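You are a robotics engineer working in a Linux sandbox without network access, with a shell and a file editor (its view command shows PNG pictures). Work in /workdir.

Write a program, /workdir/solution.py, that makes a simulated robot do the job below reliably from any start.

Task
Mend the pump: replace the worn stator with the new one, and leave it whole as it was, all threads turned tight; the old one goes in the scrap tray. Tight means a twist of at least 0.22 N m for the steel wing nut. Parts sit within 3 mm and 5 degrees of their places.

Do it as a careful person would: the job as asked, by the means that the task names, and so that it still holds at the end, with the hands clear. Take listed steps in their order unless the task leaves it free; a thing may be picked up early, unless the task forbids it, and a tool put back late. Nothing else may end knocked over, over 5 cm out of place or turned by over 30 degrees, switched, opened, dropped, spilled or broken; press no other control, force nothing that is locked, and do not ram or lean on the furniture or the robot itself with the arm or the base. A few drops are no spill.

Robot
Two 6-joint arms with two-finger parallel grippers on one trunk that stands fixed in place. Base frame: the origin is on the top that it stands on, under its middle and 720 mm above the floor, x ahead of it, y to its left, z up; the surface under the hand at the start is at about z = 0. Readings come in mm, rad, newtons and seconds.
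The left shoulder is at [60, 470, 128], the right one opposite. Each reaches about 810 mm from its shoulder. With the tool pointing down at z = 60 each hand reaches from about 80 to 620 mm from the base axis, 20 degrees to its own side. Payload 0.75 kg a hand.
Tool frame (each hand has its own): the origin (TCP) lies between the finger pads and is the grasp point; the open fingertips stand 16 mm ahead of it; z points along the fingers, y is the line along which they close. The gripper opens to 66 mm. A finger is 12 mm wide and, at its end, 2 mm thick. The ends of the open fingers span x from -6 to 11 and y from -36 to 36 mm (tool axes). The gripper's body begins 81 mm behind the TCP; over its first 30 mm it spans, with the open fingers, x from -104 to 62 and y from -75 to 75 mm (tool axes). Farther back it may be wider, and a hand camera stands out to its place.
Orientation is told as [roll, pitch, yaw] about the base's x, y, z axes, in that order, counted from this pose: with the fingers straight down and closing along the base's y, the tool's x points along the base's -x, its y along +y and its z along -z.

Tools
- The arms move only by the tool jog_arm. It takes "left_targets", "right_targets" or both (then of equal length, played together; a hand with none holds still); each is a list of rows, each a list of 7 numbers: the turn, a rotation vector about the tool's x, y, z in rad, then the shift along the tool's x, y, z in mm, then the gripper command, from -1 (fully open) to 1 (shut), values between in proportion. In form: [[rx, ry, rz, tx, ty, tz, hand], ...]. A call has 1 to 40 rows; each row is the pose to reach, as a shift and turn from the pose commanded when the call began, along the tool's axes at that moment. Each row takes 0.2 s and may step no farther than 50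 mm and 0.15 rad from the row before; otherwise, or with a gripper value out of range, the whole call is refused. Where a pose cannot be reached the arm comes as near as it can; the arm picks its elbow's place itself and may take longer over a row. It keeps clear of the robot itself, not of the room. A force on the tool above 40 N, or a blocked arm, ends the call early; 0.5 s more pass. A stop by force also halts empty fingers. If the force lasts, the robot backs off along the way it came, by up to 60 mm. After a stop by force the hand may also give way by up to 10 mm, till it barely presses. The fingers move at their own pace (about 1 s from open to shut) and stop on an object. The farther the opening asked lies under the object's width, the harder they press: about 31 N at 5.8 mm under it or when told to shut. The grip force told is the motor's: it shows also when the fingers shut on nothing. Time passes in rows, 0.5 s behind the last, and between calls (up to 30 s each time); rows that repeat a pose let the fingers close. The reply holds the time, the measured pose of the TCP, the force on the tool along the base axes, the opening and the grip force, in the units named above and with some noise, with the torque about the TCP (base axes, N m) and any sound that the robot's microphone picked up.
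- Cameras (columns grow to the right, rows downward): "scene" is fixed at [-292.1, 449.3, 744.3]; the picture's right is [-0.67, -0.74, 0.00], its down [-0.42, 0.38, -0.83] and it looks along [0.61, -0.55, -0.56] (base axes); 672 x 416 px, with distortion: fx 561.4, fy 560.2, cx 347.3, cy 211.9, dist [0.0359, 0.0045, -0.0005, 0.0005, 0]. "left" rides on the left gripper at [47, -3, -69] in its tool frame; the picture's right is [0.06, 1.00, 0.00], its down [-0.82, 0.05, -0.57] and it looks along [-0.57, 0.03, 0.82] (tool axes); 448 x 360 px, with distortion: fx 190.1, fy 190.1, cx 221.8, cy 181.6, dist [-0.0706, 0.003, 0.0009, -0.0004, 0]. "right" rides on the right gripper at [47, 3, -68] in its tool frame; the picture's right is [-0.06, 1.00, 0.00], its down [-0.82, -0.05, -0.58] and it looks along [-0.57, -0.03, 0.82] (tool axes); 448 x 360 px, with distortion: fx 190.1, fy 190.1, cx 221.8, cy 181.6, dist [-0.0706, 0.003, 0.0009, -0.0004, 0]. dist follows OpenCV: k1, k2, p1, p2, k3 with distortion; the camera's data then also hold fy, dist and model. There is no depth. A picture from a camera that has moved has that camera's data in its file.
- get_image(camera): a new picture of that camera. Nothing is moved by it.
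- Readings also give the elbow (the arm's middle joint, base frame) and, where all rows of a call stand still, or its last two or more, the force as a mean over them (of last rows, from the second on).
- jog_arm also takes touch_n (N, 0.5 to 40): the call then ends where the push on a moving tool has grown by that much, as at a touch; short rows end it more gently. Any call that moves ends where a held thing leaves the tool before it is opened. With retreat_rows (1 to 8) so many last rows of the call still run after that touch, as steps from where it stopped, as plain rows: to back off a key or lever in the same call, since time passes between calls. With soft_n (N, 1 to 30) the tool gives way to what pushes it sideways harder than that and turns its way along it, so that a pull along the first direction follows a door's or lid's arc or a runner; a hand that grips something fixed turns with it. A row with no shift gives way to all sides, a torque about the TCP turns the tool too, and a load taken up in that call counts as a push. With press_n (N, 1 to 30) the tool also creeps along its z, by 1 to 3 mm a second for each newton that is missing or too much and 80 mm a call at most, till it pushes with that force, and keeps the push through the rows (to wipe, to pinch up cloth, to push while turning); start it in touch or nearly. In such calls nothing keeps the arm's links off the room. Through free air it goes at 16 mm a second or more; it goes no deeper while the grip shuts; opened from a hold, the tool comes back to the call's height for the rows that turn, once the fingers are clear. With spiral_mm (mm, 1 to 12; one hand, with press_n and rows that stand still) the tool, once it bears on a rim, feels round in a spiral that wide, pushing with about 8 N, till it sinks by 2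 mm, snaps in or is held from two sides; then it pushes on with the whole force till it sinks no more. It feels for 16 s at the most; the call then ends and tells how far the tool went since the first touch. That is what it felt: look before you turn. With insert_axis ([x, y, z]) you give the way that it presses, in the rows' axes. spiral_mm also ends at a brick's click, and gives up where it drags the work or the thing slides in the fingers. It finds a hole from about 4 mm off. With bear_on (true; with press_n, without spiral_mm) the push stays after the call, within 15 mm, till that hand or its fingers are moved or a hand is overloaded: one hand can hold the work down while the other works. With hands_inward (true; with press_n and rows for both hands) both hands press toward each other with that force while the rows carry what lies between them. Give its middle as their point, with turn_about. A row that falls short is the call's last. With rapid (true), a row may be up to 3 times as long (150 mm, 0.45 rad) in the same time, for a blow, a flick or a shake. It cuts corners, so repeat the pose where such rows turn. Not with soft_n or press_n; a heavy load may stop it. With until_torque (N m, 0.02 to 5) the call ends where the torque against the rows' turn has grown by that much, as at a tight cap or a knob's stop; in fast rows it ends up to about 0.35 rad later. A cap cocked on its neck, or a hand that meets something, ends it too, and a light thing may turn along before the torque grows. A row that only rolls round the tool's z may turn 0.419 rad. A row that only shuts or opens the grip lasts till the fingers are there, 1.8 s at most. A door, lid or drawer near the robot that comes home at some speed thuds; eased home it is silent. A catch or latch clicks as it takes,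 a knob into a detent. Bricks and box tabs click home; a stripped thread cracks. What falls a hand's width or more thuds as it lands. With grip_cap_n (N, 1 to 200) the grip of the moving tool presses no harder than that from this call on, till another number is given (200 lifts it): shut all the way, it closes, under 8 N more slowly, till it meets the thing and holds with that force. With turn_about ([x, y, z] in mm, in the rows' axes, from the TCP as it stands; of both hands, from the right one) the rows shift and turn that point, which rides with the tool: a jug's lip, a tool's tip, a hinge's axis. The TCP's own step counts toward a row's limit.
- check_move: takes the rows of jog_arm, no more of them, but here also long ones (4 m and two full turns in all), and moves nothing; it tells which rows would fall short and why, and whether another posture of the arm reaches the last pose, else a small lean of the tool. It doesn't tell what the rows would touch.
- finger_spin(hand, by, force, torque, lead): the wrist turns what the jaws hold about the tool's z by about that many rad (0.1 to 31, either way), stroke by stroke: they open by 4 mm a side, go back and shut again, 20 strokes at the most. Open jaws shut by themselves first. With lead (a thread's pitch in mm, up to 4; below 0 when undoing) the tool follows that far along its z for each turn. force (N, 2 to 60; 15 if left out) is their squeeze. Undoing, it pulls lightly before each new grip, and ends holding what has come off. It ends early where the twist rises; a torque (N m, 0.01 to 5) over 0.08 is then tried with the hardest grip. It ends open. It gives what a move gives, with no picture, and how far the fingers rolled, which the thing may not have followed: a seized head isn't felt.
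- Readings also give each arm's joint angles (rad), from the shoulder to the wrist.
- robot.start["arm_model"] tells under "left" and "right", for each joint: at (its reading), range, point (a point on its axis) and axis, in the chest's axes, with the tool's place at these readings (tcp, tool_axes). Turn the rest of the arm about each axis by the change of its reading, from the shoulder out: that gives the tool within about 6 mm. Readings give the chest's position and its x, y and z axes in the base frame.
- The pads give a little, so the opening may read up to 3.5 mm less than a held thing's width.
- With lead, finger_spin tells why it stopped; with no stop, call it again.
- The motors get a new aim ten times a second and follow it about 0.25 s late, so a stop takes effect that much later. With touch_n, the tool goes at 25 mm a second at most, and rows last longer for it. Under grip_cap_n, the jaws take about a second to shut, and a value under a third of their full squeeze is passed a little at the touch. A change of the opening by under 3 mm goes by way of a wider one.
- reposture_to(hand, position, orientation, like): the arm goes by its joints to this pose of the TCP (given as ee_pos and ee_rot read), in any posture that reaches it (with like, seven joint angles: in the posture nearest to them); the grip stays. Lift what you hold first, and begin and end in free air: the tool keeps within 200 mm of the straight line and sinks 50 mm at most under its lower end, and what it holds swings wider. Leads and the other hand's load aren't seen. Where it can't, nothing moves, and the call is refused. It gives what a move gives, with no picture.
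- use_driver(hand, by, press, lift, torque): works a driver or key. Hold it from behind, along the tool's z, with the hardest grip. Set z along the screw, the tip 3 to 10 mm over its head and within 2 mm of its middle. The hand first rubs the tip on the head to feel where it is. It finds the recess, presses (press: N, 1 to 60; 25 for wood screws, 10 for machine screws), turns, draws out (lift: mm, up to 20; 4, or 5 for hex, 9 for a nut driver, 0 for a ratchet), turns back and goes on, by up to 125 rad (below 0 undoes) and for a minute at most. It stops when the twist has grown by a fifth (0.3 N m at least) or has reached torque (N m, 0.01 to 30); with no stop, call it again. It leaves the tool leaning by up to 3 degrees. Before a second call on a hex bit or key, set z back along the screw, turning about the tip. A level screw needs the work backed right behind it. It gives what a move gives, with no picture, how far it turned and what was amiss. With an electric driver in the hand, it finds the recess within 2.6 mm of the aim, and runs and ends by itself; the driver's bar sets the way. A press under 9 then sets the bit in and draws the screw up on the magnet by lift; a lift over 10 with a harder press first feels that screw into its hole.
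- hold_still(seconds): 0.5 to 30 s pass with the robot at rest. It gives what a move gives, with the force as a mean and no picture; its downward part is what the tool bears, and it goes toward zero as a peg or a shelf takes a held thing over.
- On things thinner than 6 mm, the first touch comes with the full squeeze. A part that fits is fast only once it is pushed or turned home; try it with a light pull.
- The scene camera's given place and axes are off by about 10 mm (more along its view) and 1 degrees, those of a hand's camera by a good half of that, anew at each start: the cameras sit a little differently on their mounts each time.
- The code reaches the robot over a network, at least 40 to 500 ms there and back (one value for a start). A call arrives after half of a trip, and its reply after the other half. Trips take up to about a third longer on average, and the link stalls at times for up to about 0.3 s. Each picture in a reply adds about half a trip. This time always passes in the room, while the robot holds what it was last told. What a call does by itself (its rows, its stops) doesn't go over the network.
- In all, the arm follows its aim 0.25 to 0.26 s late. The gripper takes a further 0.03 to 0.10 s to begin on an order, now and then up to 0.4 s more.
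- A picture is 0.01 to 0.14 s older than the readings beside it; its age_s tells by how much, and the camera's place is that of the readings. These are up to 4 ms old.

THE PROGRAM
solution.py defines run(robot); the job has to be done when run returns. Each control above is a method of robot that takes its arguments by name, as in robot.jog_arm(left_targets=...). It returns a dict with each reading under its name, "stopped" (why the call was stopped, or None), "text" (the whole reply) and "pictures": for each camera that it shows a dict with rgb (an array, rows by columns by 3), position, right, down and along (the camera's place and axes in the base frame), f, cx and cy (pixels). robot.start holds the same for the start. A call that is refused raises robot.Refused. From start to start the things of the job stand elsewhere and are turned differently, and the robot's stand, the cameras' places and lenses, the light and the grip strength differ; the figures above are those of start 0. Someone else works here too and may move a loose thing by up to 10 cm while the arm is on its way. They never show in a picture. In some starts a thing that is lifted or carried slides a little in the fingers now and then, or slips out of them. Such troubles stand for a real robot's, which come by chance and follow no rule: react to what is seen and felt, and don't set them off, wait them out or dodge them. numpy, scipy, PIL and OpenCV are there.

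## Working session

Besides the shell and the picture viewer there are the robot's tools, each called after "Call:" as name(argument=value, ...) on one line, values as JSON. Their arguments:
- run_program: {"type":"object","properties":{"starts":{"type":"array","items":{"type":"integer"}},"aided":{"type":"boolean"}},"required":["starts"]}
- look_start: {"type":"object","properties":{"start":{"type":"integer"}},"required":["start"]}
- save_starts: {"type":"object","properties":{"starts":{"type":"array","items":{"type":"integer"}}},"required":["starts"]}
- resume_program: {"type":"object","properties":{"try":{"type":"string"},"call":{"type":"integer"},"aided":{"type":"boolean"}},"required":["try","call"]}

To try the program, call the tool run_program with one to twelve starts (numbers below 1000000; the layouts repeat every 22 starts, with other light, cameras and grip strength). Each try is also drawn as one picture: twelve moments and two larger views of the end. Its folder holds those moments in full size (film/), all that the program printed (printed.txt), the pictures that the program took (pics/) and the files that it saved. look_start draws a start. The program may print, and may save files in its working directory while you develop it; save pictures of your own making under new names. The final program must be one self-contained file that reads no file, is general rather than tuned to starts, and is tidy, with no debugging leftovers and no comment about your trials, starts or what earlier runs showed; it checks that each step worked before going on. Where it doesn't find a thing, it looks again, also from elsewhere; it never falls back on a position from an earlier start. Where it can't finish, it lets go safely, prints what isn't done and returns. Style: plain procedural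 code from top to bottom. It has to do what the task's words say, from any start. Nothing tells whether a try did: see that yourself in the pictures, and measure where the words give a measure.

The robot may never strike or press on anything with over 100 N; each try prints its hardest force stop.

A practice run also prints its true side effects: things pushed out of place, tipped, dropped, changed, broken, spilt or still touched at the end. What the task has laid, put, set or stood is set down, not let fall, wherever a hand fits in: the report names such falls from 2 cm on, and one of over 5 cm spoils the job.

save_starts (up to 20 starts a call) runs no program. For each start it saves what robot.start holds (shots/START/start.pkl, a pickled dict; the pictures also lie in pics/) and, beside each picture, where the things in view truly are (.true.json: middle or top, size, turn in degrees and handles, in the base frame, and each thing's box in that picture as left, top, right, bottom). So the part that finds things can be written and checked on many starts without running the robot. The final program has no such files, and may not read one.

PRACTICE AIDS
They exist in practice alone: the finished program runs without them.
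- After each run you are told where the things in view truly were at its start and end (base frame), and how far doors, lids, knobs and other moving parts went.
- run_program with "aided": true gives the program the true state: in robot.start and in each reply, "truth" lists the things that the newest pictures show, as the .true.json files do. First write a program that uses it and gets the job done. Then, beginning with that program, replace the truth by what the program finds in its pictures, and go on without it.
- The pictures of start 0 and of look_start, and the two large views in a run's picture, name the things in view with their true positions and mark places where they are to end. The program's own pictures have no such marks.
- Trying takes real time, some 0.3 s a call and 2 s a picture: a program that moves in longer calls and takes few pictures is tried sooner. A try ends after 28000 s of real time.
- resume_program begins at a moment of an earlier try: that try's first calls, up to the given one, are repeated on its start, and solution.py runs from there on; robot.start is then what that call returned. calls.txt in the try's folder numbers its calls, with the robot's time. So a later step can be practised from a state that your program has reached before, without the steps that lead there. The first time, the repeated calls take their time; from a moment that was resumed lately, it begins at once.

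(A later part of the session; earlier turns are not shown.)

```bash
cd /workdir; cat src/f1_find.py src/f2_see.py src/g_room.py
```

```text
# ---------------------------------------------------------------- finding things in a picture

SURE = 0.6     # the share of a part's edges that must be found in a picture


def best_of(entries):
    return max(entries, key=lambda entry: entry[0])


def share(matches):
    counts, shares = np.array(matches, float).T
    return float(counts @ shares / max(counts.sum(), 1))


def viewed(picture, scene):
    """A scene of the base frame in the frame of the picture's camera."""
    return [(body, inverse(picture["camera"]) @ pose) for body, pose in scene]


def sampled(picture, image, points):
    """Which of these points of the base frame the picture shows, and the image's values there."""
    points = carry(inverse(picture["camera"]), points)
    keep = shown(picture, points)
    u, v = project(picture, points[keep]).round().astype(int).T
    return keep, image[v, u]


def tints(picture):
    """How much more green than red, and green than blue, each pixel is than the bench."""
    if "tints" not in picture:
        levels = np.log(cv2.GaussianBlur(picture["rgb"], (0, 0), 0.7) + 12.0)
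        ratios = levels[:, :, 1:2] - levels[:, :, ::2]
        bench = sampled(picture, ratios, grid(np.arange(0, 500, 12), np.arange(-450, 450, 12), [0]))[1]
        picture["tints"] = ratios - np.median(bench if len(bench) > 50 else ratios.reshape(-1, 2), axis=0)
    return picture["tints"]


def coloured(picture, colour):
    over_red, over_blue = tints(picture).transpose(2, 0, 1)
    if colour == "green":
        return (over_red > 0.25) & (over_blue > -0.27)
    if colour == "blue":
        return (over_red > 0.25) & (over_blue < -0.45)
    if colour == "yellow":
        return (over_red > -0.22) & (over_blue > 0.35)
    return (over_red < -0.35) & (over_blue < 0.1)


def bare(picture):
    """The pixels that show plain bench."""
    edgy = cv2.dilate(np.linalg.norm(grain(picture, 1.0), axis=2), np.ones((5, 5)))
    return (np.abs(tints(picture)).max(axis=2) < 0.14) & (edgy < 0.4)


def patches(picture, colour, height, least):
    """Where patches of a colour, of at least so many square mm, meet that height; largest first."""
    mask = cv2.morphologyEx(coloured(picture, colour).astype(np.uint8), cv2.MORPH_CLOSE, np.ones((3, 3)))
    count, labels = cv2.connectedComponents(mask)
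    found = []
    for label in np.flatnonzero(np.bincount(labels.ravel())[1:] > 15) + 1:
        pixels = np.argwhere(labels == label)[:, ::-1]
        points = on_plane(picture, picture["camera"], pixels, height)[:, :2]
        middle, size, _ = cv2.minAreaRect(points.astype(np.float32))
        if size[0] * size[1] > least and 0 < middle[0] < 560 and abs(middle[1]) < 560:
            found.append((size[0] * size[1], np.array(middle)))
    return [middle for _, middle in sorted(found, key=lambda entry: -entry[0])]


def likely_poses(picture, scene, period, around, radius, count=3, blur=1.0):
    """The poses, shifted along the bench and turned about the upright, at which a group of shapes
    matches best. period is the turn after which it looks the same, or 0 if it is round."""
    to_camera = inverse(picture["camera"])
    size = max(np.abs(carry(pose, body["edges"][:, :3])[:, :2]).max() for body, pose in scene)
    tiles = int(np.ceil(radius / 45))
    half, found = radius / tiles, []
    for x, y in grid(*[np.arange(1 - tiles, tiles, 2) * half] * 2):
        tile = shift(x, y) @ around
        step = 1.5 * blur * length((to_camera @ tile)[:3, 3]) / picture["f"]
        steps = np.linspace(-half, half, 2 * int(half / step) + 3)
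        offsets = twists(grid([0], [0], [0], steps, steps, [0]))
        for yaw in wrap(np.linspace(0, period, int(period * size / step / 2) + 1, endpoint=False), np.pi):
            pose = tile @ spin(yaw)
            seen = facing([(body, to_camera @ pose @ place) for body, place in scene])
            edges = np.vstack([placed(e, place) for e, (_, place) in zip(seen, scene)])
            scores = edge_scores(picture, edges[::len(edges) // 70 + 1], to_camera @ offsets @ pose, blur)
            found.append((scores.max(), offsets[scores.argmax()] @ pose))
    return [pose for _, pose in sorted(found, key=lambda entry: -entry[0])[:count]]


def level(pose):
    return shift(*pose[:3, 3]) @ spin(yaw_of(pose))


def find_pump(picture, scene):
    """The camera's pose in the pump's frame, from a picture whose camera is roughly known, or None."""
    best = (0.62, None)
    for spot in patches(picture, "green", 35.0, 200.0)[:6]:
        for pose in likely_poses(picture, scene[:1], np.pi, shift(*spot), 70.0, blur=1.6):
            start = inverse(picture["camera"]) @ shift(*pose[:3, 3]) @ spin(wrap(yaw_of(pose), np.pi))
            q, matches = fit([picture], lambda q: [[(body, start @ twist(q) @ place) for body, place in scene]],
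                             [0.06] * 3 + [15.0] * 3, reaches=(5, 5, 4, 4, 3, 2, 1.5, 1, 1))
            if matches[0][0] > 80 and share(matches) > best[0]:
                best = (share(matches), inverse(start @ twist(q)))
        if best[1] is not None:
            break
    return best[1]


def match_part(picture, part, pose, screens, spread=(0.01, 0.01, 0.1, 4.0, 4.0, 0.7)):
    """Fits a part that lies near this pose. Returns how well it matched, and its pose."""
    body, start = SHAPES[part["kind"]], inverse(picture["camera"]) @ pose
    q, matches = fit([picture], lambda q: [[(body, start @ twist(q))] + screens], spread)
    count, match = matches[0]
    pose = pose @ twist(q)
    if count < min(0.45 * len(facing([(body, start)])[0]), 50):
        return 0.0, pose
    if part["colour"]:
        middle = pose @ shift(z=HEIGHT[part["kind"]] / 2)
        inside = carry(middle, 0.92 * (body["edges"][:, :3] - [0, 0, HEIGHT[part["kind"]] / 2]))
        near = cv2.dilate(coloured(picture, part["colour"]).astype(np.uint8), np.ones((5, 5)))
        trace('      colour', sampled(picture, near, inside)[1].mean())  #dev
        if sampled(picture, near, inside)[1].sum() < 0.2 * count:
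            return 0.0, pose
    return match, pose
# ---------------------------------------------------------------- seeing with the hands' cameras

def photograph(job, camera):
    picture = dict(job["robot"].get_image(camera=camera)["pictures"][camera])
    picture["camera"] = told_camera(picture)
    return picture


def hand_picture(arm):
    picture = photograph(arm["job"], arm["name"])
    picture["blind"] = finger_mask(picture, arm["mount"], opening_of(arm))
    picture["camera"] = tool_pose(arm) @ arm["mount"]
    return picture


def calibrate_mount(arm):
    """The hand camera's true place on the gripper, from the outline of the fingers, and its match."""
    pictures, fingers = [], []
    for opening in (40.0, 66.0):
        set_jaws(arm, opening, rows=4)
        pictures.append(photograph(arm["job"], arm["name"]))
        fingers.append(finger_shape(opening_of(arm)))
    told = inverse(pictures[-1]["camera"]) @ read_pose(arm)
    offsets = grid([0], [0], [0], np.arange(-16, 17, 1.5), np.arange(-16, 17, 1.5), np.arange(-26, 27, 2.0))
    scores = sum(edge_scores(p, f["edges"][::3], twists(offsets) @ told) for p, f in zip(pictures, fingers))
    found = []
    for k in np.argsort(-scores)[:3]:
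        q, matches = fit(pictures, lambda q: [[(f, twist(q) @ told)] for f in fingers],
                         [0.01] * 3 + [10.0] * 3, start=offsets[k])
        found.append((matches[0][1], inverse(twist(q) @ told)))
    return best_of(found)


def lying(job, *places):
    return [part for part in job["parts"].values() if part["where"] in places]


def seat_of(job, part):
    return job["pump"] @ shift(0, part["rod"], SEAT[part["kind"]])


def pump_scene(job):
    """The pump and the parts on it, with their poses in the base frame."""
    return [(SHAPES["pump"], job["pump"])] + [(SHAPES[p["kind"]], p["pose"]) for p in lying(job, "pump")]


def screens(arm, picture, things):
    """These things and the held part as shapes that only hide, in the camera's frame."""
    hiding = viewed(picture, things)
    if arm["held"]:
        hiding.append((SHAPES[arm["held"]["kind"]], inverse(arm["mount"]) @ arm["hold"]))
    return [(shape(solids=body["solids"]), pose) for body, pose in hiding]


def sight_pump(arm, picture, wide):
    """How well the pump's edges match in a picture, and the camera's pose that follows from them."""
    scene, guess = pump_scene(arm["job"]), picture["camera"]
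    hiding = screens(arm, picture, [(SHAPES[p["kind"]], p["pose"]) for p in lying(arm["job"], "bench")])
    seen = in_sight(picture, viewed(picture, scene) + hiding)
    edges = np.vstack([placed(e, pose) for e, (_, pose) in zip(seen, scene)])
    if len(seen[0]) < 70 or len(edges) < 130:
        return None
    starts = [(0.0, inverse(guess))]
    if wide:
        pans = np.arange(-0.16, 0.161, 0.009)
        turns = twists(grid(pans, pans, [-0.07, 0, 0.07], [0], [0], [0]))
        for offset in np.vstack([np.zeros(3), 14 * np.eye(3), -14 * np.eye(3)]):
            poses = turns @ shift(*offset) @ inverse(guess)
            scores = edge_scores(picture, edges[::4], poses)
            starts.append((scores.max(), poses[scores.argmax()]))
    pivot = shift(*carry(inverse(guess) @ arm["job"]["pump"], [0, 0, 90]))
    found = []
    for _, start in sorted(starts, key=lambda entry: -entry[0]):
        def view(q):
            return pivot @ twist(q) @ inverse(pivot) @ start
        q, matches = fit([picture], lambda q: [[(body, view(q) @ pose) for body, pose in scene] + hiding],
                         [0.05] * 3 + [10.0] * 3 if wide else [0.01] * 3 + [2.0] * 3,
                         reaches=(5, 4, 3, 2, 1.5, 1, 1) if wide else (3, 2, 1.5, 1, 1))
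        found.append((share(matches), inverse(view(q))))
        if share(matches) > 0.7:
            break
    return best_of(found)


def look(arm):
    """Takes a picture and, if it shows the pump, learns from it where the hand truly is."""
    picture = hand_picture(arm)
    practised = len(arm["fixes"]) >= 5
    for wide in (False, True) if len(arm["fixes"]) >= 2 else (True,):
        found = sight_pump(arm, picture, wide)
        if found is None:
            trace('    look', arm['name'], 'too little of the pump')  #dev
            break
        match, camera = found
        surprise = gap(picture["camera"], camera)
        trace('    look', arm['name'], wide, match, np.degrees(surprise[:3]), surprise[3:])  #dev
        odd = practised and (length(surprise[:3]) > 0.03 or length(surprise[3:]) > 7)
        if match > (0.75 if odd else 0.62):
            learn(arm, camera @ inverse(arm["mount"]))
            picture["camera"] = camera
            break
    keep_picture(arm, picture)  #dev
    return picture


def others(job, part):
    """All that stands on the bench but this part, with the poses in the base frame."""
    return [(SHAPES["pump"], job["pump"])] + [
        (SHAPES[p["kind"]], p["pose"]) for p in lying(job, "pump", "bench") if p is not part]


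def recognise(arm, picture, part, poses):
    """Takes the best of these poses for the part's, if the picture bears it out."""
    hiding = screens(arm, picture, others(arm["job"], part))
    match, pose = best_of([(0.0, None)] + [match_part(picture, part, pose, hiding) for pose in poses])
    trace('    recognise', part['name'], len(poses), match, pose is not None and pose[:3, 3], pose is not None and np.degrees(yaw_of(pose)))  #dev
    if match > SURE:
        part["pose"] = level(pose)
    return match > SURE


def in_place(arm, picture, part):
    """Whether the picture shows the part at or close to its last place, which is then updated."""
    kind, radius = part["kind"], 1.0 if part["where"] == "pump" else 12.0
    return recognise(arm, picture, part, [part["pose"]]) or recognise(
        arm, picture, part, likely_poses(picture, [(SHAPES[kind], np.eye(4))], PERIOD[kind], part["pose"], radius))


def on_pump(arm, picture, part):
    """Whether the picture shows the part in its seat or, if it is a nut, anywhere on its rod."""
    kind, seat = part["kind"], seat_of(arm["job"], part)
    scene = [(SHAPES[kind], np.eye(4))]
    poses = [likely_poses(picture, scene, PERIOD[kind], shift(z=z) @ seat, 1.0)[0]
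             for z in (np.arange(0, 11, 1.5) if kind == "nut" else [0.0])]
    if recognise(arm, picture, part, poses):
        part["where"] = "pump"
    return part["where"] == "pump"


def anywhere(arm, picture, part):
    """Searches a picture for a part on the bench: by its colour, or else round its last place."""
    kind = part["kind"]
    if kind in SEAT and part["pose"] is not None:
        if length((part["pose"] - seat_of(arm["job"], part))[:2, 3]) < 20 and on_pump(arm, picture, part):
            return True
    scene, blur = [(SHAPES[kind], np.eye(4))], 2.0 if kind in ("flange", "tray") else 1.0
    if part["colour"]:
        areas = [(spot, 40.0, 4) for spot in patches(picture, part["colour"], HEIGHT[kind] / 2, 500.0)[:4]]
    else:
        areas = [(part["pose"][:2, 3], 135.0, 12)]
    poses = [pose for spot, radius, count in areas
             for pose in likely_poses(picture, scene, PERIOD[kind], shift(*spot), radius, count, blur)]
    taken = blocks(arm["job"], part)
    poses = [pose for pose in poses if room([pose], part_points(kind), taken)[0] > -5
             and all(length(pose[:2, 3] - spot) > 12 for spot in part["not_at"])]
    if recognise(arm, picture, part, poses):
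        part["where"] = "bench"
        return True
    return False


def sight_held(arm, picture):
    """Measures how the held part lies in the hand; tells whether the picture shows it there."""
    body, before = SHAPES[arm["held"]["kind"]], inverse(arm["mount"]) @ arm["hold"]
    starts = [before]
    for wide in (False, True):
        if wide:
            slides = np.arange(-12, 12.1, 1.0)
            slips = inverse(arm["mount"]) @ twists(grid([0], np.arange(-0.4, 0.41, 0.08), [0], slides, [0], slides))
            starts = []
            for yaw in np.arange(-0.6, 0.61, 0.15) if PERIOD[arm["held"]["kind"]] else [0.0]:
                poses = slips @ arm["hold"] @ spin(yaw)
                scores = edge_scores(picture, in_sight(picture, [(body, before @ spin(yaw))])[0][::2], poses)
                starts += [(scores[k], poses[k]) for k in np.argsort(-scores)[:12:3]]
            starts = [pose for _, pose in sorted(starts, key=lambda entry: -entry[0])[:5]]
        found = []
        for start in starts:
            q, matches = fit([picture], lambda q: [[(body, start @ twist(q))]], (0.03, 0.03, 0.3, 3.0, 3.0, 3.0))
            found.append((matches[0][1], arm["mount"] @ start @ twist(q)))
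        match, hold = best_of(found)
        trace('    held', arm['held']['name'], wide, match, hold[:3, 3], np.degrees(untwist(inverse(arm['hold']) @ hold)[:3]), 'at', (tool_pose(arm) @ hold)[:3, 3])  #dev
        if match > SURE:
            if arm["held"]["kind"] == "nut" and hold[2, 2] < -0.99:
                hold = frame(DOWN @ spin(yaw_of(frame(DOWN) @ hold))[:3, :3], hold[:3, 3])
            arm["hold"] = hold
            return True
    return False
# ---------------------------------------------------------------- room to move

SAG = 10.0          # how far below its goal a travelling hand may hang
DROOP = {"stator": 16.0, "flange": 10.0, "ring": 2.0, "nut": 0.0}    # what a load adds at full reach
WRIST_LIMIT = 2.6


def blocks(job, without=None):
    """The rounded blocks that stand on the bench, apart from those of one part."""
    trunk = shift(*np.mean([arm["errors"][6:8] for arm in job["arms"]], axis=0))
    things = [("trunk", trunk), ("pump", job["pump"])] + [
        (p["kind"], p["pose"]) for p in lying(job, "pump", "bench") if p is not without]
    return [(inverse(pose @ shift(x, y)), *sizes) for kind, pose in things for x, y, *sizes in BULK[kind]]


def room(poses, points, obstacles, sag=0.0):
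    """For each pose, the least distance between the points that ride on it and the obstacles."""
    poses = np.array(poses, np.float32)
    least = np.full(len(poses), np.inf)
    for back, half_x, half_y, rounding, top in obstacles:
        local = back.astype(np.float32) @ poses
        x, y, z = (local[:, :3, :3] @ points.T.astype(np.float32) + local[:, :3, 3:]).transpose(1, 0, 2)
        beside = np.hypot(np.maximum(np.abs(x) - half_x, 0), np.maximum(np.abs(y) - half_y, 0)) - rounding
        above = z - top - sag
        apart = np.hypot(np.maximum(beside, 0), np.maximum(above, 0)) + np.minimum(np.maximum(beside, above), 0)
        least = np.minimum(least, apart.min(axis=1))
    return least


def part_points(kind):
    return SHAPES[kind]["edges"][::3, :3]


def droop(arm, pose):
    """How much lower the hand hangs at this pose for what it holds."""
    reach = length(pose[:2, 3] - shoulder(arm)[:2]) / 600
    return DROOP[arm["held"]["kind"]] * reach ** 2 if arm["held"] else 0.0


def halfway(arm, start, end, t):
    """The pose at the share t of the way, with the wrist kept within its range."""
    sweep = (wrap(bearing(arm, end[:3, 3]) - bearing(arm, start[:3, 3]))
             - wrist_for(arm, end) + wrist_for(arm, start))
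    swing = untwist(inverse(spin(sweep) @ start) @ end)[:3]
    return frame((spin(sweep * t) @ start @ turn(swing * t))[:3, :3], start[:3, 3] + t * (end[:3, 3] - start[:3, 3]))


def raised(arm, pose, height):
    """The pose lifted to that height, or as near to it as the arm reaches."""
    joint = carry(pose, [0, 0, -HAND_LENGTH]) - shoulder(arm)
    headroom = np.sqrt(max(STRETCH ** 2 - length(joint[:2]) ** 2, 0)) - joint[2] - droop(arm, pose)
    return shift(z=max(min(height - pose[2, 3], headroom), 0)) @ pose


def spans_of(stops):
    return [length(b[:3, 3] - a[:3, 3]) + 60 * length(gap(a, b)[:3]) for a, b in zip(stops, stops[1:])]


def route_cost(arm, stops, points, obstacles):
    """The length of a route, each bit counting the more the tighter, lower or farther out it is."""
    poses, spans = [], []
    for start, end, span in zip(stops, stops[1:], spans_of(stops)):
        count = int(span / 18) + 1
        poses += [halfway(arm, start, end, (k + 0.5) / count) for k in range(count)]
        spans += [span / count] * count
    tight = np.maximum(28 - room(poses, points, obstacles, SAG), 0)
    low = np.maximum(95 - np.array([carry(pose, points)[:, 2].min() for pose in poses]), 0)
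    far = np.maximum([-slack(arm, shift(z=droop(arm, pose)) @ pose) for pose in poses], 0)
    return float(spans @ (1 + (tight / 8) ** 3 + low / 8 + far ** 2))


def best_route(arm, goal):
    """The stops of a way to the goal that keeps the hand, with what it holds, clear of things."""
    job, start = arm["job"], tool_pose(arm)
    points, obstacles = hand_points(opening_of(arm)), blocks(job)
    if arm["held"]:
        points = np.vstack([points, carry(arm["hold"], part_points(arm["held"]["kind"]))])
    routes = [[start, goal]]
    for height in range(120, 301, 35):
        first, last = raised(arm, start, height), raised(arm, goal, height)
        routes.append([start, first, last, goal])
        for place in carry(job["pump"], grid([-125, 125], [-110, 0, 110], [0])):
            middle = frame(halfway(arm, first, last, 0.5)[:3, :3], place)
            routes.append([start, first, raised(arm, middle, height), last, goal])
    best = (np.inf, None)
    for stops in routes:
        if sum(spans_of(stops)) < best[0]:
            best = min(best, (route_cost(arm, stops, points, obstacles), stops), key=lambda entry: entry[0])
    trace('    travel', arm['name'], *[s[:3, 3] for s in best[1]], 'head', np.degrees(heading_of(goal)), 'room', min(room([halfway(arm, a, b, t) for a, b in zip(best[1], best[1][1:]) for t in np.linspace(0, 1, 20)], points, obstacles)), 'slack', slack(arm, goal))  #dev
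    return best[1]


def steer(arm, goal):
    for _ in range(3):
        stops = best_route(arm, goal)
        stopped = move(arm, *[shift(z=5 + droop(arm, b)) @ b for a, b in zip(stops, stops[1:])
                              if length(gap(a, b)) > 0.01])
        trace('      arrived', stopped, gap(goal, tool_pose(arm))[3:], 'aim-read', gap(read_pose(arm), arm['aim'])[3:], 'droop', droop(arm, goal))  #dev
        check_hold(arm)
        if not stopped:
            return
        rise(arm, 25)
    raise Unfinished(f"the {arm['name']} arm's way is blocked")


def resting_pose(arm):
    return pointing(arm["points"][1] + [170, -170 * arm["side"], 170], -1.2 * arm["side"])


def travel(arm, goal):
    """Steers a hand to the goal, after the other has made way."""
    other, arm["job"]["working"] = arm["job"]["working"], arm
    if other is not None and other is not arm:
        steer(other, resting_pose(other))
    steer(arm, goal)


def ease(arm, poses, opening, lift, without=None):
    """How well these tool poses suit: room round the fingers, reach to spare when raised by lift,
    and a wrist near its middle."""
    wrists = np.abs([wrist_for(arm, pose) for pose in poses])
    spare = np.array([slack(arm, shift(z=lift) @ pose) for pose in poses])
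    return (np.minimum(room(poses, hand_points(opening), blocks(arm["job"], without)), 22)
            - 1.5 * wrists - 100 * (wrists > WRIST_LIMIT) + 3 * np.minimum(spare, 0) + 0.2 * np.minimum(spare, 25))


def parking_place(arm, taker):
    """A bare spot near the pump where the held part can be set down for the taker to pick up."""
    job, kind, to_tool = arm["job"], arm["held"]["kind"], inverse(arm["hold"])
    spots = twists(grid([0], [0], [0], np.arange(-180, 181, 12), np.arange(-240, 241, 12), [0]))
    obstacles, found = blocks(job), []
    for yaw in np.arange(12) * np.pi / 6:
        places = job["pump"] @ spots @ spin(yaw)
        reach = np.array([[slack(a, pose) for a in (arm, taker)] for pose in shift(z=70) @ places @ to_tool])
        within = np.all((reach > 0) & (reach < 280), axis=1)
        places, spare = places[within], np.minimum(reach[within, 1], 90)
        free = room(places, part_points(kind)[::3], obstacles)
        apart = np.linalg.norm(places[:, None, :2, 3] - job["clutter"][:, :2], axis=2).min(axis=1, initial=130)
        scores = (np.minimum(free, 45) + 0.5 * apart + 0.15 * spare - 100 * (free < 12)
                  - 0.12 * np.linalg.norm(places[:, :2, 3] - job["pump"][:2, 3], axis=1))
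        chosen = np.argsort(-scores)[:100]
        hands = places[chosen] @ to_tool
        askew = wrap(yaw_of(arm["hold"] @ frame(DOWN)) + np.pi / 2, np.pi) if kind == "nut" else 0.0
        scores = scores[chosen] + np.min([ease(arm, hands @ spin(t), APPROACH[kind], 70) for t in {0.0, askew}], axis=0)
        found += zip(scores, places[chosen])
    score, place = best_of(found + [(0.0, None)])
    if place is None:
        raise Unfinished(f"there is no room to set the {arm['held']['name']} down")
    trace('    parking', score, place[:3, 3], np.degrees(yaw_of(place)), 'askew', askew)  #dev
    return place
```

```bash
cd /workdir; cat src/h_handle.py src/i_nuts.py
```

```text
# ---------------------------------------------------------------- picking and placing

# How far above a part's underside the fingertips take it, and the opening before and at the grip.
GRIP_HEIGHT = {"nut": 3.5, "ring": 5.5, "stator": 54.0, "flange": 24.0}
APPROACH = {"nut": 32.0, "ring": 66.0, "stator": 66.0, "flange": 52.0}
WIDTH = {"nut": 14.3, "ring": 50.8, "stator": 51.0, "flange": 31.2}
HOVER = 28.0    # how far above the rotor or the rods a part arrives


class Unfinished(Exception):
    """The job cannot go on."""


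class Lost(Exception):
    """A part has left the hand."""


def holds(arm, kind):
    return abs(opening_of(arm) - WIDTH[kind]) < 3.5


def check_hold(arm):
    if arm["held"] and not holds(arm, arm["held"]["kind"]):
        raise Lost()


def take(arm, part):
    """Notes that the hand has a part, which the fingers have centred between them."""
    arm["held"], arm["hold"] = part, inverse(tool_pose(arm)) @ part["pose"]
    arm["hold"][1, 3] = 0.0
    part.update(where="hand", missed=False, not_at=[])


def let_go(arm, where):
    part, arm["held"] = arm["held"], None
    part["pose"], part["where"] = level(tool_pose(arm) @ arm["hold"]), where
    set_jaws(arm, APPROACH[part["kind"]], rows=1)


def grasp_pose(part, heading, lean=0.0):
    ahead = 0.6 if part["kind"] == "nut" else FINGERTIP[0]
    place = carry(part["pose"], [0, 0, GRIP_HEIGHT[part["kind"]]])
    return pointing(place, heading, lean) @ shift(-ahead, 0, -FINGERTIP[2])


def clear_by(part):
    """How far the hand rises from its grip until the fingertips are well above the part."""
    top = HEIGHT[part["kind"]]
    if part["where"] == "pump":
        top = max(top, ROD_TOP - part["pose"][2, 3])
    return top - GRIP_HEIGHT[part["kind"]] + 22


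def grasp_heading(arm, part, lean):
    """The best heading to take a part by: a nut along its wings, the flange across its length."""
    kind = part["kind"]
    turns = {"nut": [-0.5, 0.5], "flange": np.arange(12) / 6}.get(kind, np.arange(24) / 12)
    headings = yaw_of(part["pose"]) + np.pi * np.array(turns)
    scores = ease(arm, [grasp_pose(part, h, lean) for h in headings], APPROACH[kind], clear_by(part), part)
    if kind == "flange":
        scores -= 12 * np.abs(np.sin(np.pi * turns))
    return headings[scores.argmax()]


def lean_for(arm, part):
    """How far the hand must lean to reach over a part and, if it is a stator, to hold it over the rotor."""
    poses = [] if part["kind"] == "nut" else [shift(z=30) @ part["pose"]]
    if part["kind"] == "stator":
        poses.append(arm["job"]["pump"] @ shift(z=ROTOR_TOP + HOVER + DROOP["stator"]))
    for lean in (0.0, 0.1, 0.16, 0.22, 0.28):
        grasps = [grasp_pose(dict(part, pose=pose), bearing(arm, pose[:3, 3]) + 0.3, lean) for pose in poses]
        if all(slack(arm, grasp) > 0 for grasp in grasps):
            break
    return lean


def view_pose(arm, place, aside=0.0, height=250.0):
    """A pose from which the hand's camera sees this place of the bench, ahead of the fingers."""
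    heading = bearing(arm, place) + aside
    for back in range(20, 400, 10):
        pose = pointing([place[0] - back * np.cos(heading), place[1] - back * np.sin(heading), height], heading)
        if slack(arm, pose) > 5:
            break
    return pose


def nearest_arm(job, pose):
    return min(job["arms"], key=lambda arm: length(shoulder(arm)[:2] - pose[:2, 3]))


def hunt(job, part):
    """Looks for a part round its last place, from ever other sides, and then all over the bench."""
    views = [(job["pump"] @ shift(x, y), 0.0) for y in (200, 330, -200, -330) for x in (-70, 70)]
    if part["pose"] is not None:
        views = [(part["pose"], aside) for aside in (0.0, 1.2, -1.2)] + views
    for pose, aside in views:
        arm = nearest_arm(job, pose)
        travel(arm, view_pose(arm, pose[:3, 3], aside))
        if anywhere(arm, look(arm), part):
            return
    raise Unfinished(f"the {part['name']} is not to be found")


def find_again(arm, picture, part):
    """Searches for a part that the picture does not show in its place."""
    part["not_at"] = part["not_at"][-2:] + [part["pose"][:2, 3]] if part["missed"] else []
    part["missed"] = True
    if not anywhere(arm, picture, part):
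        hunt(arm["job"], part)


def reach_for(arm, part):
    """Brings the open fingers round a part and shuts them; tells whether they hold it."""
    kind, expected = part["kind"], part["pose"][:3, 3]
    lean = lean_for(arm, part)
    heading = grasp_heading(arm, part, lean)
    set_jaws(arm, APPROACH[kind], rows=1)
    travel(arm, shift(z=clear_by(part) + 6) @ grasp_pose(part, heading, lean))
    for closer in (False, True):
        if closer:
            lower(arm, shift(z=clear_by(part) - 14) @ grasp_pose(part, heading, lean))
        picture, yaw = look(arm), yaw_of(part["pose"])
        if not in_place(arm, picture, part) and part["where"] != "pump":
            find_again(arm, picture, part)
            return False
        if length(part["pose"][:3, 3] - expected) > 25:
            return False
        heading += wrap(yaw_of(part["pose"]) - yaw, np.pi) if PERIOD[kind] else 0.0
    goal = grasp_pose(part, heading, lean)
    for allowance in np.array([1.0, 1.0, 1.3, 1.6]) * (1.5 if kind == "nut" else 2.5):
        lower(arm, goal)
        ahead, aside, above = gap(goal, tool_pose(arm))[3:] @ spin(heading)[:3, :3]
        trace('    at grip', ahead, aside, above, truth_of(arm, part))  #dev
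        if abs(ahead) < allowance and abs(aside) < 3.0 and abs(above) < 2.8:
            set_jaws(arm, 0, rows=1)
            if holds(arm, kind):
                return True
            set_jaws(arm, APPROACH[kind], rows=1)
            break
        rise(arm, 14)
    rise(arm, clear_by(part))
    return False


def check_grip(arm):
    """Takes new bearings and measures the hold again, as a part may slide in the fingers.
    Tells whether the part was seen there."""
    check_hold(arm)
    return sight_held(arm, look(arm))


def lift_to(arm, height):
    """Raises the held part until its underside is at that height."""
    rise(arm, height - (tool_pose(arm) @ arm["hold"])[2, 3])
    check_grip(arm)


def pick(arm, part):
    """Takes up a part; the other hand first brings it nearer if this one cannot reach it."""
    for _ in range(6):
        helper = nearest_arm(arm["job"], part["pose"])
        if helper is not arm and part["where"] != "pump" and slack(arm, shift(z=40) @ grasp_pose(part, 0.0)) < 0:
            pick(helper, part)
            park(helper, arm)
        elif reach_for(arm, part):
            height = ENTRY[part["kind"]] + 16 if part["where"] == "pump" else 30.0
            take(arm, part)
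            return lift_to(arm, height)
    raise Unfinished(f"the {part['name']} could not be gripped")


def carrying(arm, place):
    """The tool's pose with the held part at this place."""
    return place @ inverse(arm["hold"])


def best_turn(arm, place, lift):
    """The place, turned as suits the hand best as far as the held part's shape allows."""
    kind = arm["held"]["kind"]
    turns = np.arange(0, 2 * np.pi - 0.01, PERIOD[kind] or np.pi / 12)
    scores = ease(arm, [carrying(arm, place @ spin(t)) for t in turns], APPROACH[kind], lift)
    scores[0] += 10 if PERIOD[kind] else 0
    return place @ spin(turns[scores.argmax()])


def set_down(arm, place):
    """Stands the held part at this place, which it is above, unless something is in the way."""
    part = arm["held"]
    left = lower(arm, carrying(arm, place), beyond=12.0)
    check_hold(arm)
    trace('    set down', left, truth_of(arm, part))  #dev
    if abs(left) > 7:
        rise(arm, 30)
        return False
    let_go(arm, "bench")
    part["pose"][2, 3] = place[2, 3]
    rise(arm, clear_by(part))
    picture = look(arm)
    if not in_place(arm, picture, part):
        find_again(arm, picture, part)
    return True


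def park(arm, taker=None):
    """Sets the held part down on a free spot of the bench."""
    job = arm["job"]
    for _ in range(4):
        place = parking_place(arm, taker or arm)
        travel(arm, shift(z=40) @ carrying(arm, place))
        check_grip(arm)
        if set_down(arm, place):
            return True
        job["clutter"] = np.vstack([job["clutter"], place[:3, 3]])
    raise Unfinished(f"the {arm['held']['name']} could not be set down")


def scrap(arm):
    """Stands the held stator in the middle of the tray; tells whether it is seen there."""
    job, part = arm["job"], arm["held"]
    tray = job["parts"]["tray"]
    for _ in range(4):
        hunt(job, tray)
        place = best_turn(arm, tray["pose"] @ shift(z=4), 80)
        travel(arm, shift(z=80) @ carrying(arm, place))
        check_grip(arm)
        picture = hand_picture(arm)
        if not in_place(arm, picture, tray):
            anywhere(arm, picture, tray)
        if length(tray["pose"][:2, 3] - place[:2, 3]) < 15 and set_down(arm, place):
            hunt(job, tray)
            offset = carry(inverse(tray["pose"]), part["pose"][:3, 3])
            trace('    in tray', offset)  #dev
            return abs(offset[0]) < 55 and abs(offset[1]) < 40
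    return False


# Where to try next, from the aim, when a part has come down on the rim of the rotor or a rod.
FEELING = [(0, 0), (0, 0), (1.5, 0), (-1.5, 0), (0, 1.5), (0, -1.5), (2, 2), (-2, -2), (2, -2), (-2, 2)]


def enter(arm, place, depth):
    """Feeds the held part onto the rotor or the rods above the place, down to the height depth.
    Tells whether it got more than 2 mm past their ends."""
    entry = ENTRY[arm["held"]["kind"]]

    def at(height, aside=(0, 0)):
        return carrying(arm, shift(*aside, height - place[2, 3]) @ place)

    travel(arm, at(entry + HOVER))
    for aside in FEELING:
        if miss_of(arm, at(entry + 20))[1] < 0:
            rise(arm, -miss_of(arm, at(entry + HOVER))[1])
        check_grip(arm)
        lower(arm, at(entry + 12, aside))
        if not check_grip(arm):
            break
        left = lower(arm, at(depth, aside), 7.0, beyond=4.0)
        check_hold(arm)
        trace('    enter', aside, depth + left, miss_of(arm, at(depth)), truth_of(arm, arm['held']))  #dev
        if depth + left < entry - 2:
            return True
    lift_to(arm, entry + HOVER)
    return False


def seated(arm, picture, part):
    """Whether the picture shows the part in its place on the pump."""
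    seen = recognise(arm, picture, part, [part["pose"]])
    trace('    seated', (inverse(seat_of(arm["job"], part)) @ part["pose"])[:3, 3], truth_of(arm, part))  #dev
    return seen and length(part["pose"][:3, 3] - seat_of(arm["job"], part)[:3, 3]) < 2.5


def fit_on(arm):
    """Puts the held part in its place on the pump; tells whether it sits there."""
    part = arm["held"]
    seat = seat_of(arm["job"], part)
    place = best_turn(arm, seat, ENTRY[part["kind"]] + HOVER - seat[2, 3])
    if not enter(arm, place, seat[2, 3]):
        return False
    for limit in (7.0, 12.0, 18.0):
        if miss_of(arm, carrying(arm, place))[1] > 2.0:
            lower(arm, carrying(arm, place), limit, beyond=3.0)
    check_hold(arm)
    let_go(arm, "pump")
    part["pose"] = place
    rise(arm, clear_by(part))
    if seated(arm, look(arm), part):
        return True
    travel(arm, view_pose(arm, seat[:3, 3], 0.5))
    return seated(arm, look(arm), part)


def recover(arm):
    """Finds the part that has slipped out of the hand."""
    part = arm["held"]
    let_go(arm, "bench")
    part["pose"][2, 3] = 0.0
    print(f"The {part['name']} has slipped from the fingers.")
    rise(arm, 40)
    hunt(arm["job"], part)
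# ---------------------------------------------------------------- the wing nuts
# The fingers hold a nut by its hub, with the wings between them, and turn it by half turns.

LEAD = 1.25 / (2 * np.pi)   # how far a nut travels for each radian
THREAD_END = 147.5          # the height of a nut's underside where it leaves the thread
STROKE_OPENING = 46.0       # wide enough to pass the wings, narrow enough to pass the spigot
STROKE_END = 2.7
LAG = 0.42                  # how far a nut turns in the fingers until its wings bear on them
TIGHT = 0.45                # the twist to be read: the 0.22 N m asked, the wrist's friction and a margin


def fingertip_height(arm):
    return tool_pose(arm)[2, 3] - FINGERTIP[2]


def twist_of(arm):
    return float(reading(arm, "wrist_torque")[2])


def regrip(arm, start, height):
    """The marks that open, roll back to start and shut on the hub of a nut at that height."""
    sink = 0.6 * np.clip(fingertip_height(arm) - GRIP_HEIGHT["nut"] - max(height, SEAT["nut"]), -3, 3)
    return [(wrist(arm), 0, STROKE_OPENING)] + [(start, sink, STROKE_OPENING)] * 3 + [(start, sink, 0)], sink


def on_rod(arm, nut, height, lag):
    """The pose of a nut at that height on its rod, with its wings between the fingers."""
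    return shift(*seat_of(arm["job"], nut)[:2, 3], height) @ spin(heading_of(tool_pose(arm)) + np.pi / 2 + lag)


def held_fast(arm):
    """Pulls lightly at the gripped nut; tells whether the thread holds it."""
    start, aim = fingertip_height(arm), arm["aim"]
    for pull in range(4, 41, 3):
        play(arm, [shift(z=pull) @ aim] * 2)
        trace('      tug', pull, fingertip_height(arm) - start, push(arm), opening_of(arm))  #dev
        if push(arm) < -8:
            play(arm, [shift(z=pull - 8) @ aim] * 2)
            return True
        if fingertip_height(arm) > start + 4.5:
            break
    return False


def centre_on_rod(arm, nut):
    """Aims the hand straight down the nut's rod, so that it does not spring aside when it opens."""
    pose = tool_pose(arm)
    move(arm, pointing([*seat_of(arm["job"], nut)[:2, 3], pose[2, 3] + 3], heading_of(pose)))


def grip_nut(arm, nut):
    if not any(reach_for(arm, nut) for _ in range(4)):
        raise Unfinished(f"the {nut['name']} could not be gripped")
    centre_on_rod(arm, nut)


def leave_nut(arm, nut):
    """Takes the hand off a nut on its rod; tells whether it is seen down on the flange."""
    set_jaws(arm, min(opening_of(arm) + 18, STROKE_OPENING), rows=1)
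    rise(arm, clear_by(nut))
    picture = look(arm)
    seen = in_place(arm, picture, nut) or on_pump(arm, picture, nut)
    trace('    left', nut['pose'][:3, 3], np.degrees(yaw_of(nut['pose'])), gap(read_pose(arm), arm['aim']) * [57, 57, 57, 1, 1, 1], truth_of(arm, nut))  #dev
    return seen and abs(nut["pose"][2, 3] - SEAT["nut"]) < 2.0


def unscrew(arm, nut):
    """Undoes a nut and lifts it off its rod."""
    for _ in range(3):
        grip_nut(arm, nut)
        height, end = nut["pose"][2, 3], max(wrist(arm) - 2.0, -2.9)
        roll(arm, [(end, 0, 0)])
        while holds(arm, "nut") and height < THREAD_END + 3.5:
            trace('    stroke', height, fingertip_height(arm), opening_of(arm), reading(arm, 'contact_force'), twist_of(arm), truth_of(arm, nut))  #dev
            if height > THREAD_END - 1.5 and not held_fast(arm):
                nut["pose"] = on_rod(arm, nut, THREAD_END, -LAG)
                take(arm, nut)
                arm["hold"][:3, 3] = [0, 0, FINGERTIP[2] + GRIP_HEIGHT["nut"]]
                return lift_to(arm, ROD_TOP + 20)
            marks, sink = regrip(arm, end + np.pi, min(height, THREAD_END))
            roll(arm, marks + [(end, sink - np.pi * LEAD, 0)])
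            height += np.pi * LEAD
        nut["pose"] = on_rod(arm, nut, min(height, THREAD_END), -LAG)
        leave_nut(arm, nut)
    raise Unfinished(f"the {nut['name']} could not be undone")


def screw_down(arm, nut, height, pace):
    """Turns the gripped nut down to that height; tells whether the twist rose on the way."""
    for _ in range(25):
        if nut["pose"][2, 3] < height + 0.02:
            break
        if wrist(arm) > STROKE_END - 0.3:
            roll(arm, regrip(arm, wrist(arm) - np.pi, nut["pose"][2, 3])[0])
        if not holds(arm, "nut"):
            leave_nut(arm, nut)
            grip_nut(arm, nut)
            continue
        start = wrist(arm)
        angle = min(STROKE_END - start, (nut["pose"][2, 3] - height) / LEAD, 39 * pace)
        stopped = roll(arm, [(start + angle, angle * LEAD, 0)], pace, until_torque=0.22)
        nut["pose"] = on_rod(arm, nut, nut["pose"][2, 3] - (wrist(arm) - start) * LEAD, LAG)
        trace('    tstroke', nut['pose'][2, 3], wrist(arm), fingertip_height(arm), opening_of(arm), reading(arm, 'contact_force'), twist_of(arm), stopped, gap(read_pose(arm), arm['aim']) * [57, 57, 57, 1, 1, 1], truth_of(arm, nut))  #dev
        if stopped:
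            return True
    return False


def screw_on(arm):
    """Sets the held nut on its rod and runs it down to the flange; tells whether it got there."""
    nut = arm["held"]
    rod = seat_of(arm["job"], nut)[:3, 3]
    for _ in range(3):
        place = shift(*rod) @ spin(yaw_of(pointing(rod, bearing(arm, rod) + 0.9) @ arm["hold"]))
        if abs(arm["hold"][0, 3] - 0.8) > 3.2 or not enter(arm, place, THREAD_END):
            return False
        travelled = (STROKE_END - wrist(arm)) * LEAD
        roll(arm, [(STROKE_END, travelled, 0)], pace=0.3)
        if held_fast(arm):
            nut["pose"] = on_rod(arm, nut, THREAD_END - travelled, 0.0)
            nut["where"], arm["held"] = "pump", None
            centre_on_rod(arm, nut)
            screw_down(arm, nut, SEAT["nut"] + 0.4, 0.41)
            return leave_nut(arm, nut)
        lift_to(arm, ROD_TOP + HOVER)
    return False


def tighten(arm, nut):
    """Turns a nut until it is tight. Returns by how many radians the hand had to turn."""
    grip_nut(arm, nut)
    start = nut["pose"][2, 3]
    for _ in range(8):
        if not screw_down(arm, nut, SEAT["nut"] - 5.0, 0.08):
            break
        for _ in range(6):
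            trace('    tight', wrist(arm), twist_of(arm), opening_of(arm), reading(arm, 'contact_force'), gap(read_pose(arm), arm['aim']) * [57, 57, 57, 1, 1, 1], truth_of(arm, nut))  #dev
            if twist_of(arm) > TIGHT:
                turned = (start - nut["pose"][2, 3]) / LEAD
                trace('    turned', turned)  #dev
                leave_nut(arm, nut)
                return turned
            roll(arm, [(wrist(arm) + 0.035, 0, 0)])
    raise Unfinished(f"the {nut['name']} does not get tight")
```

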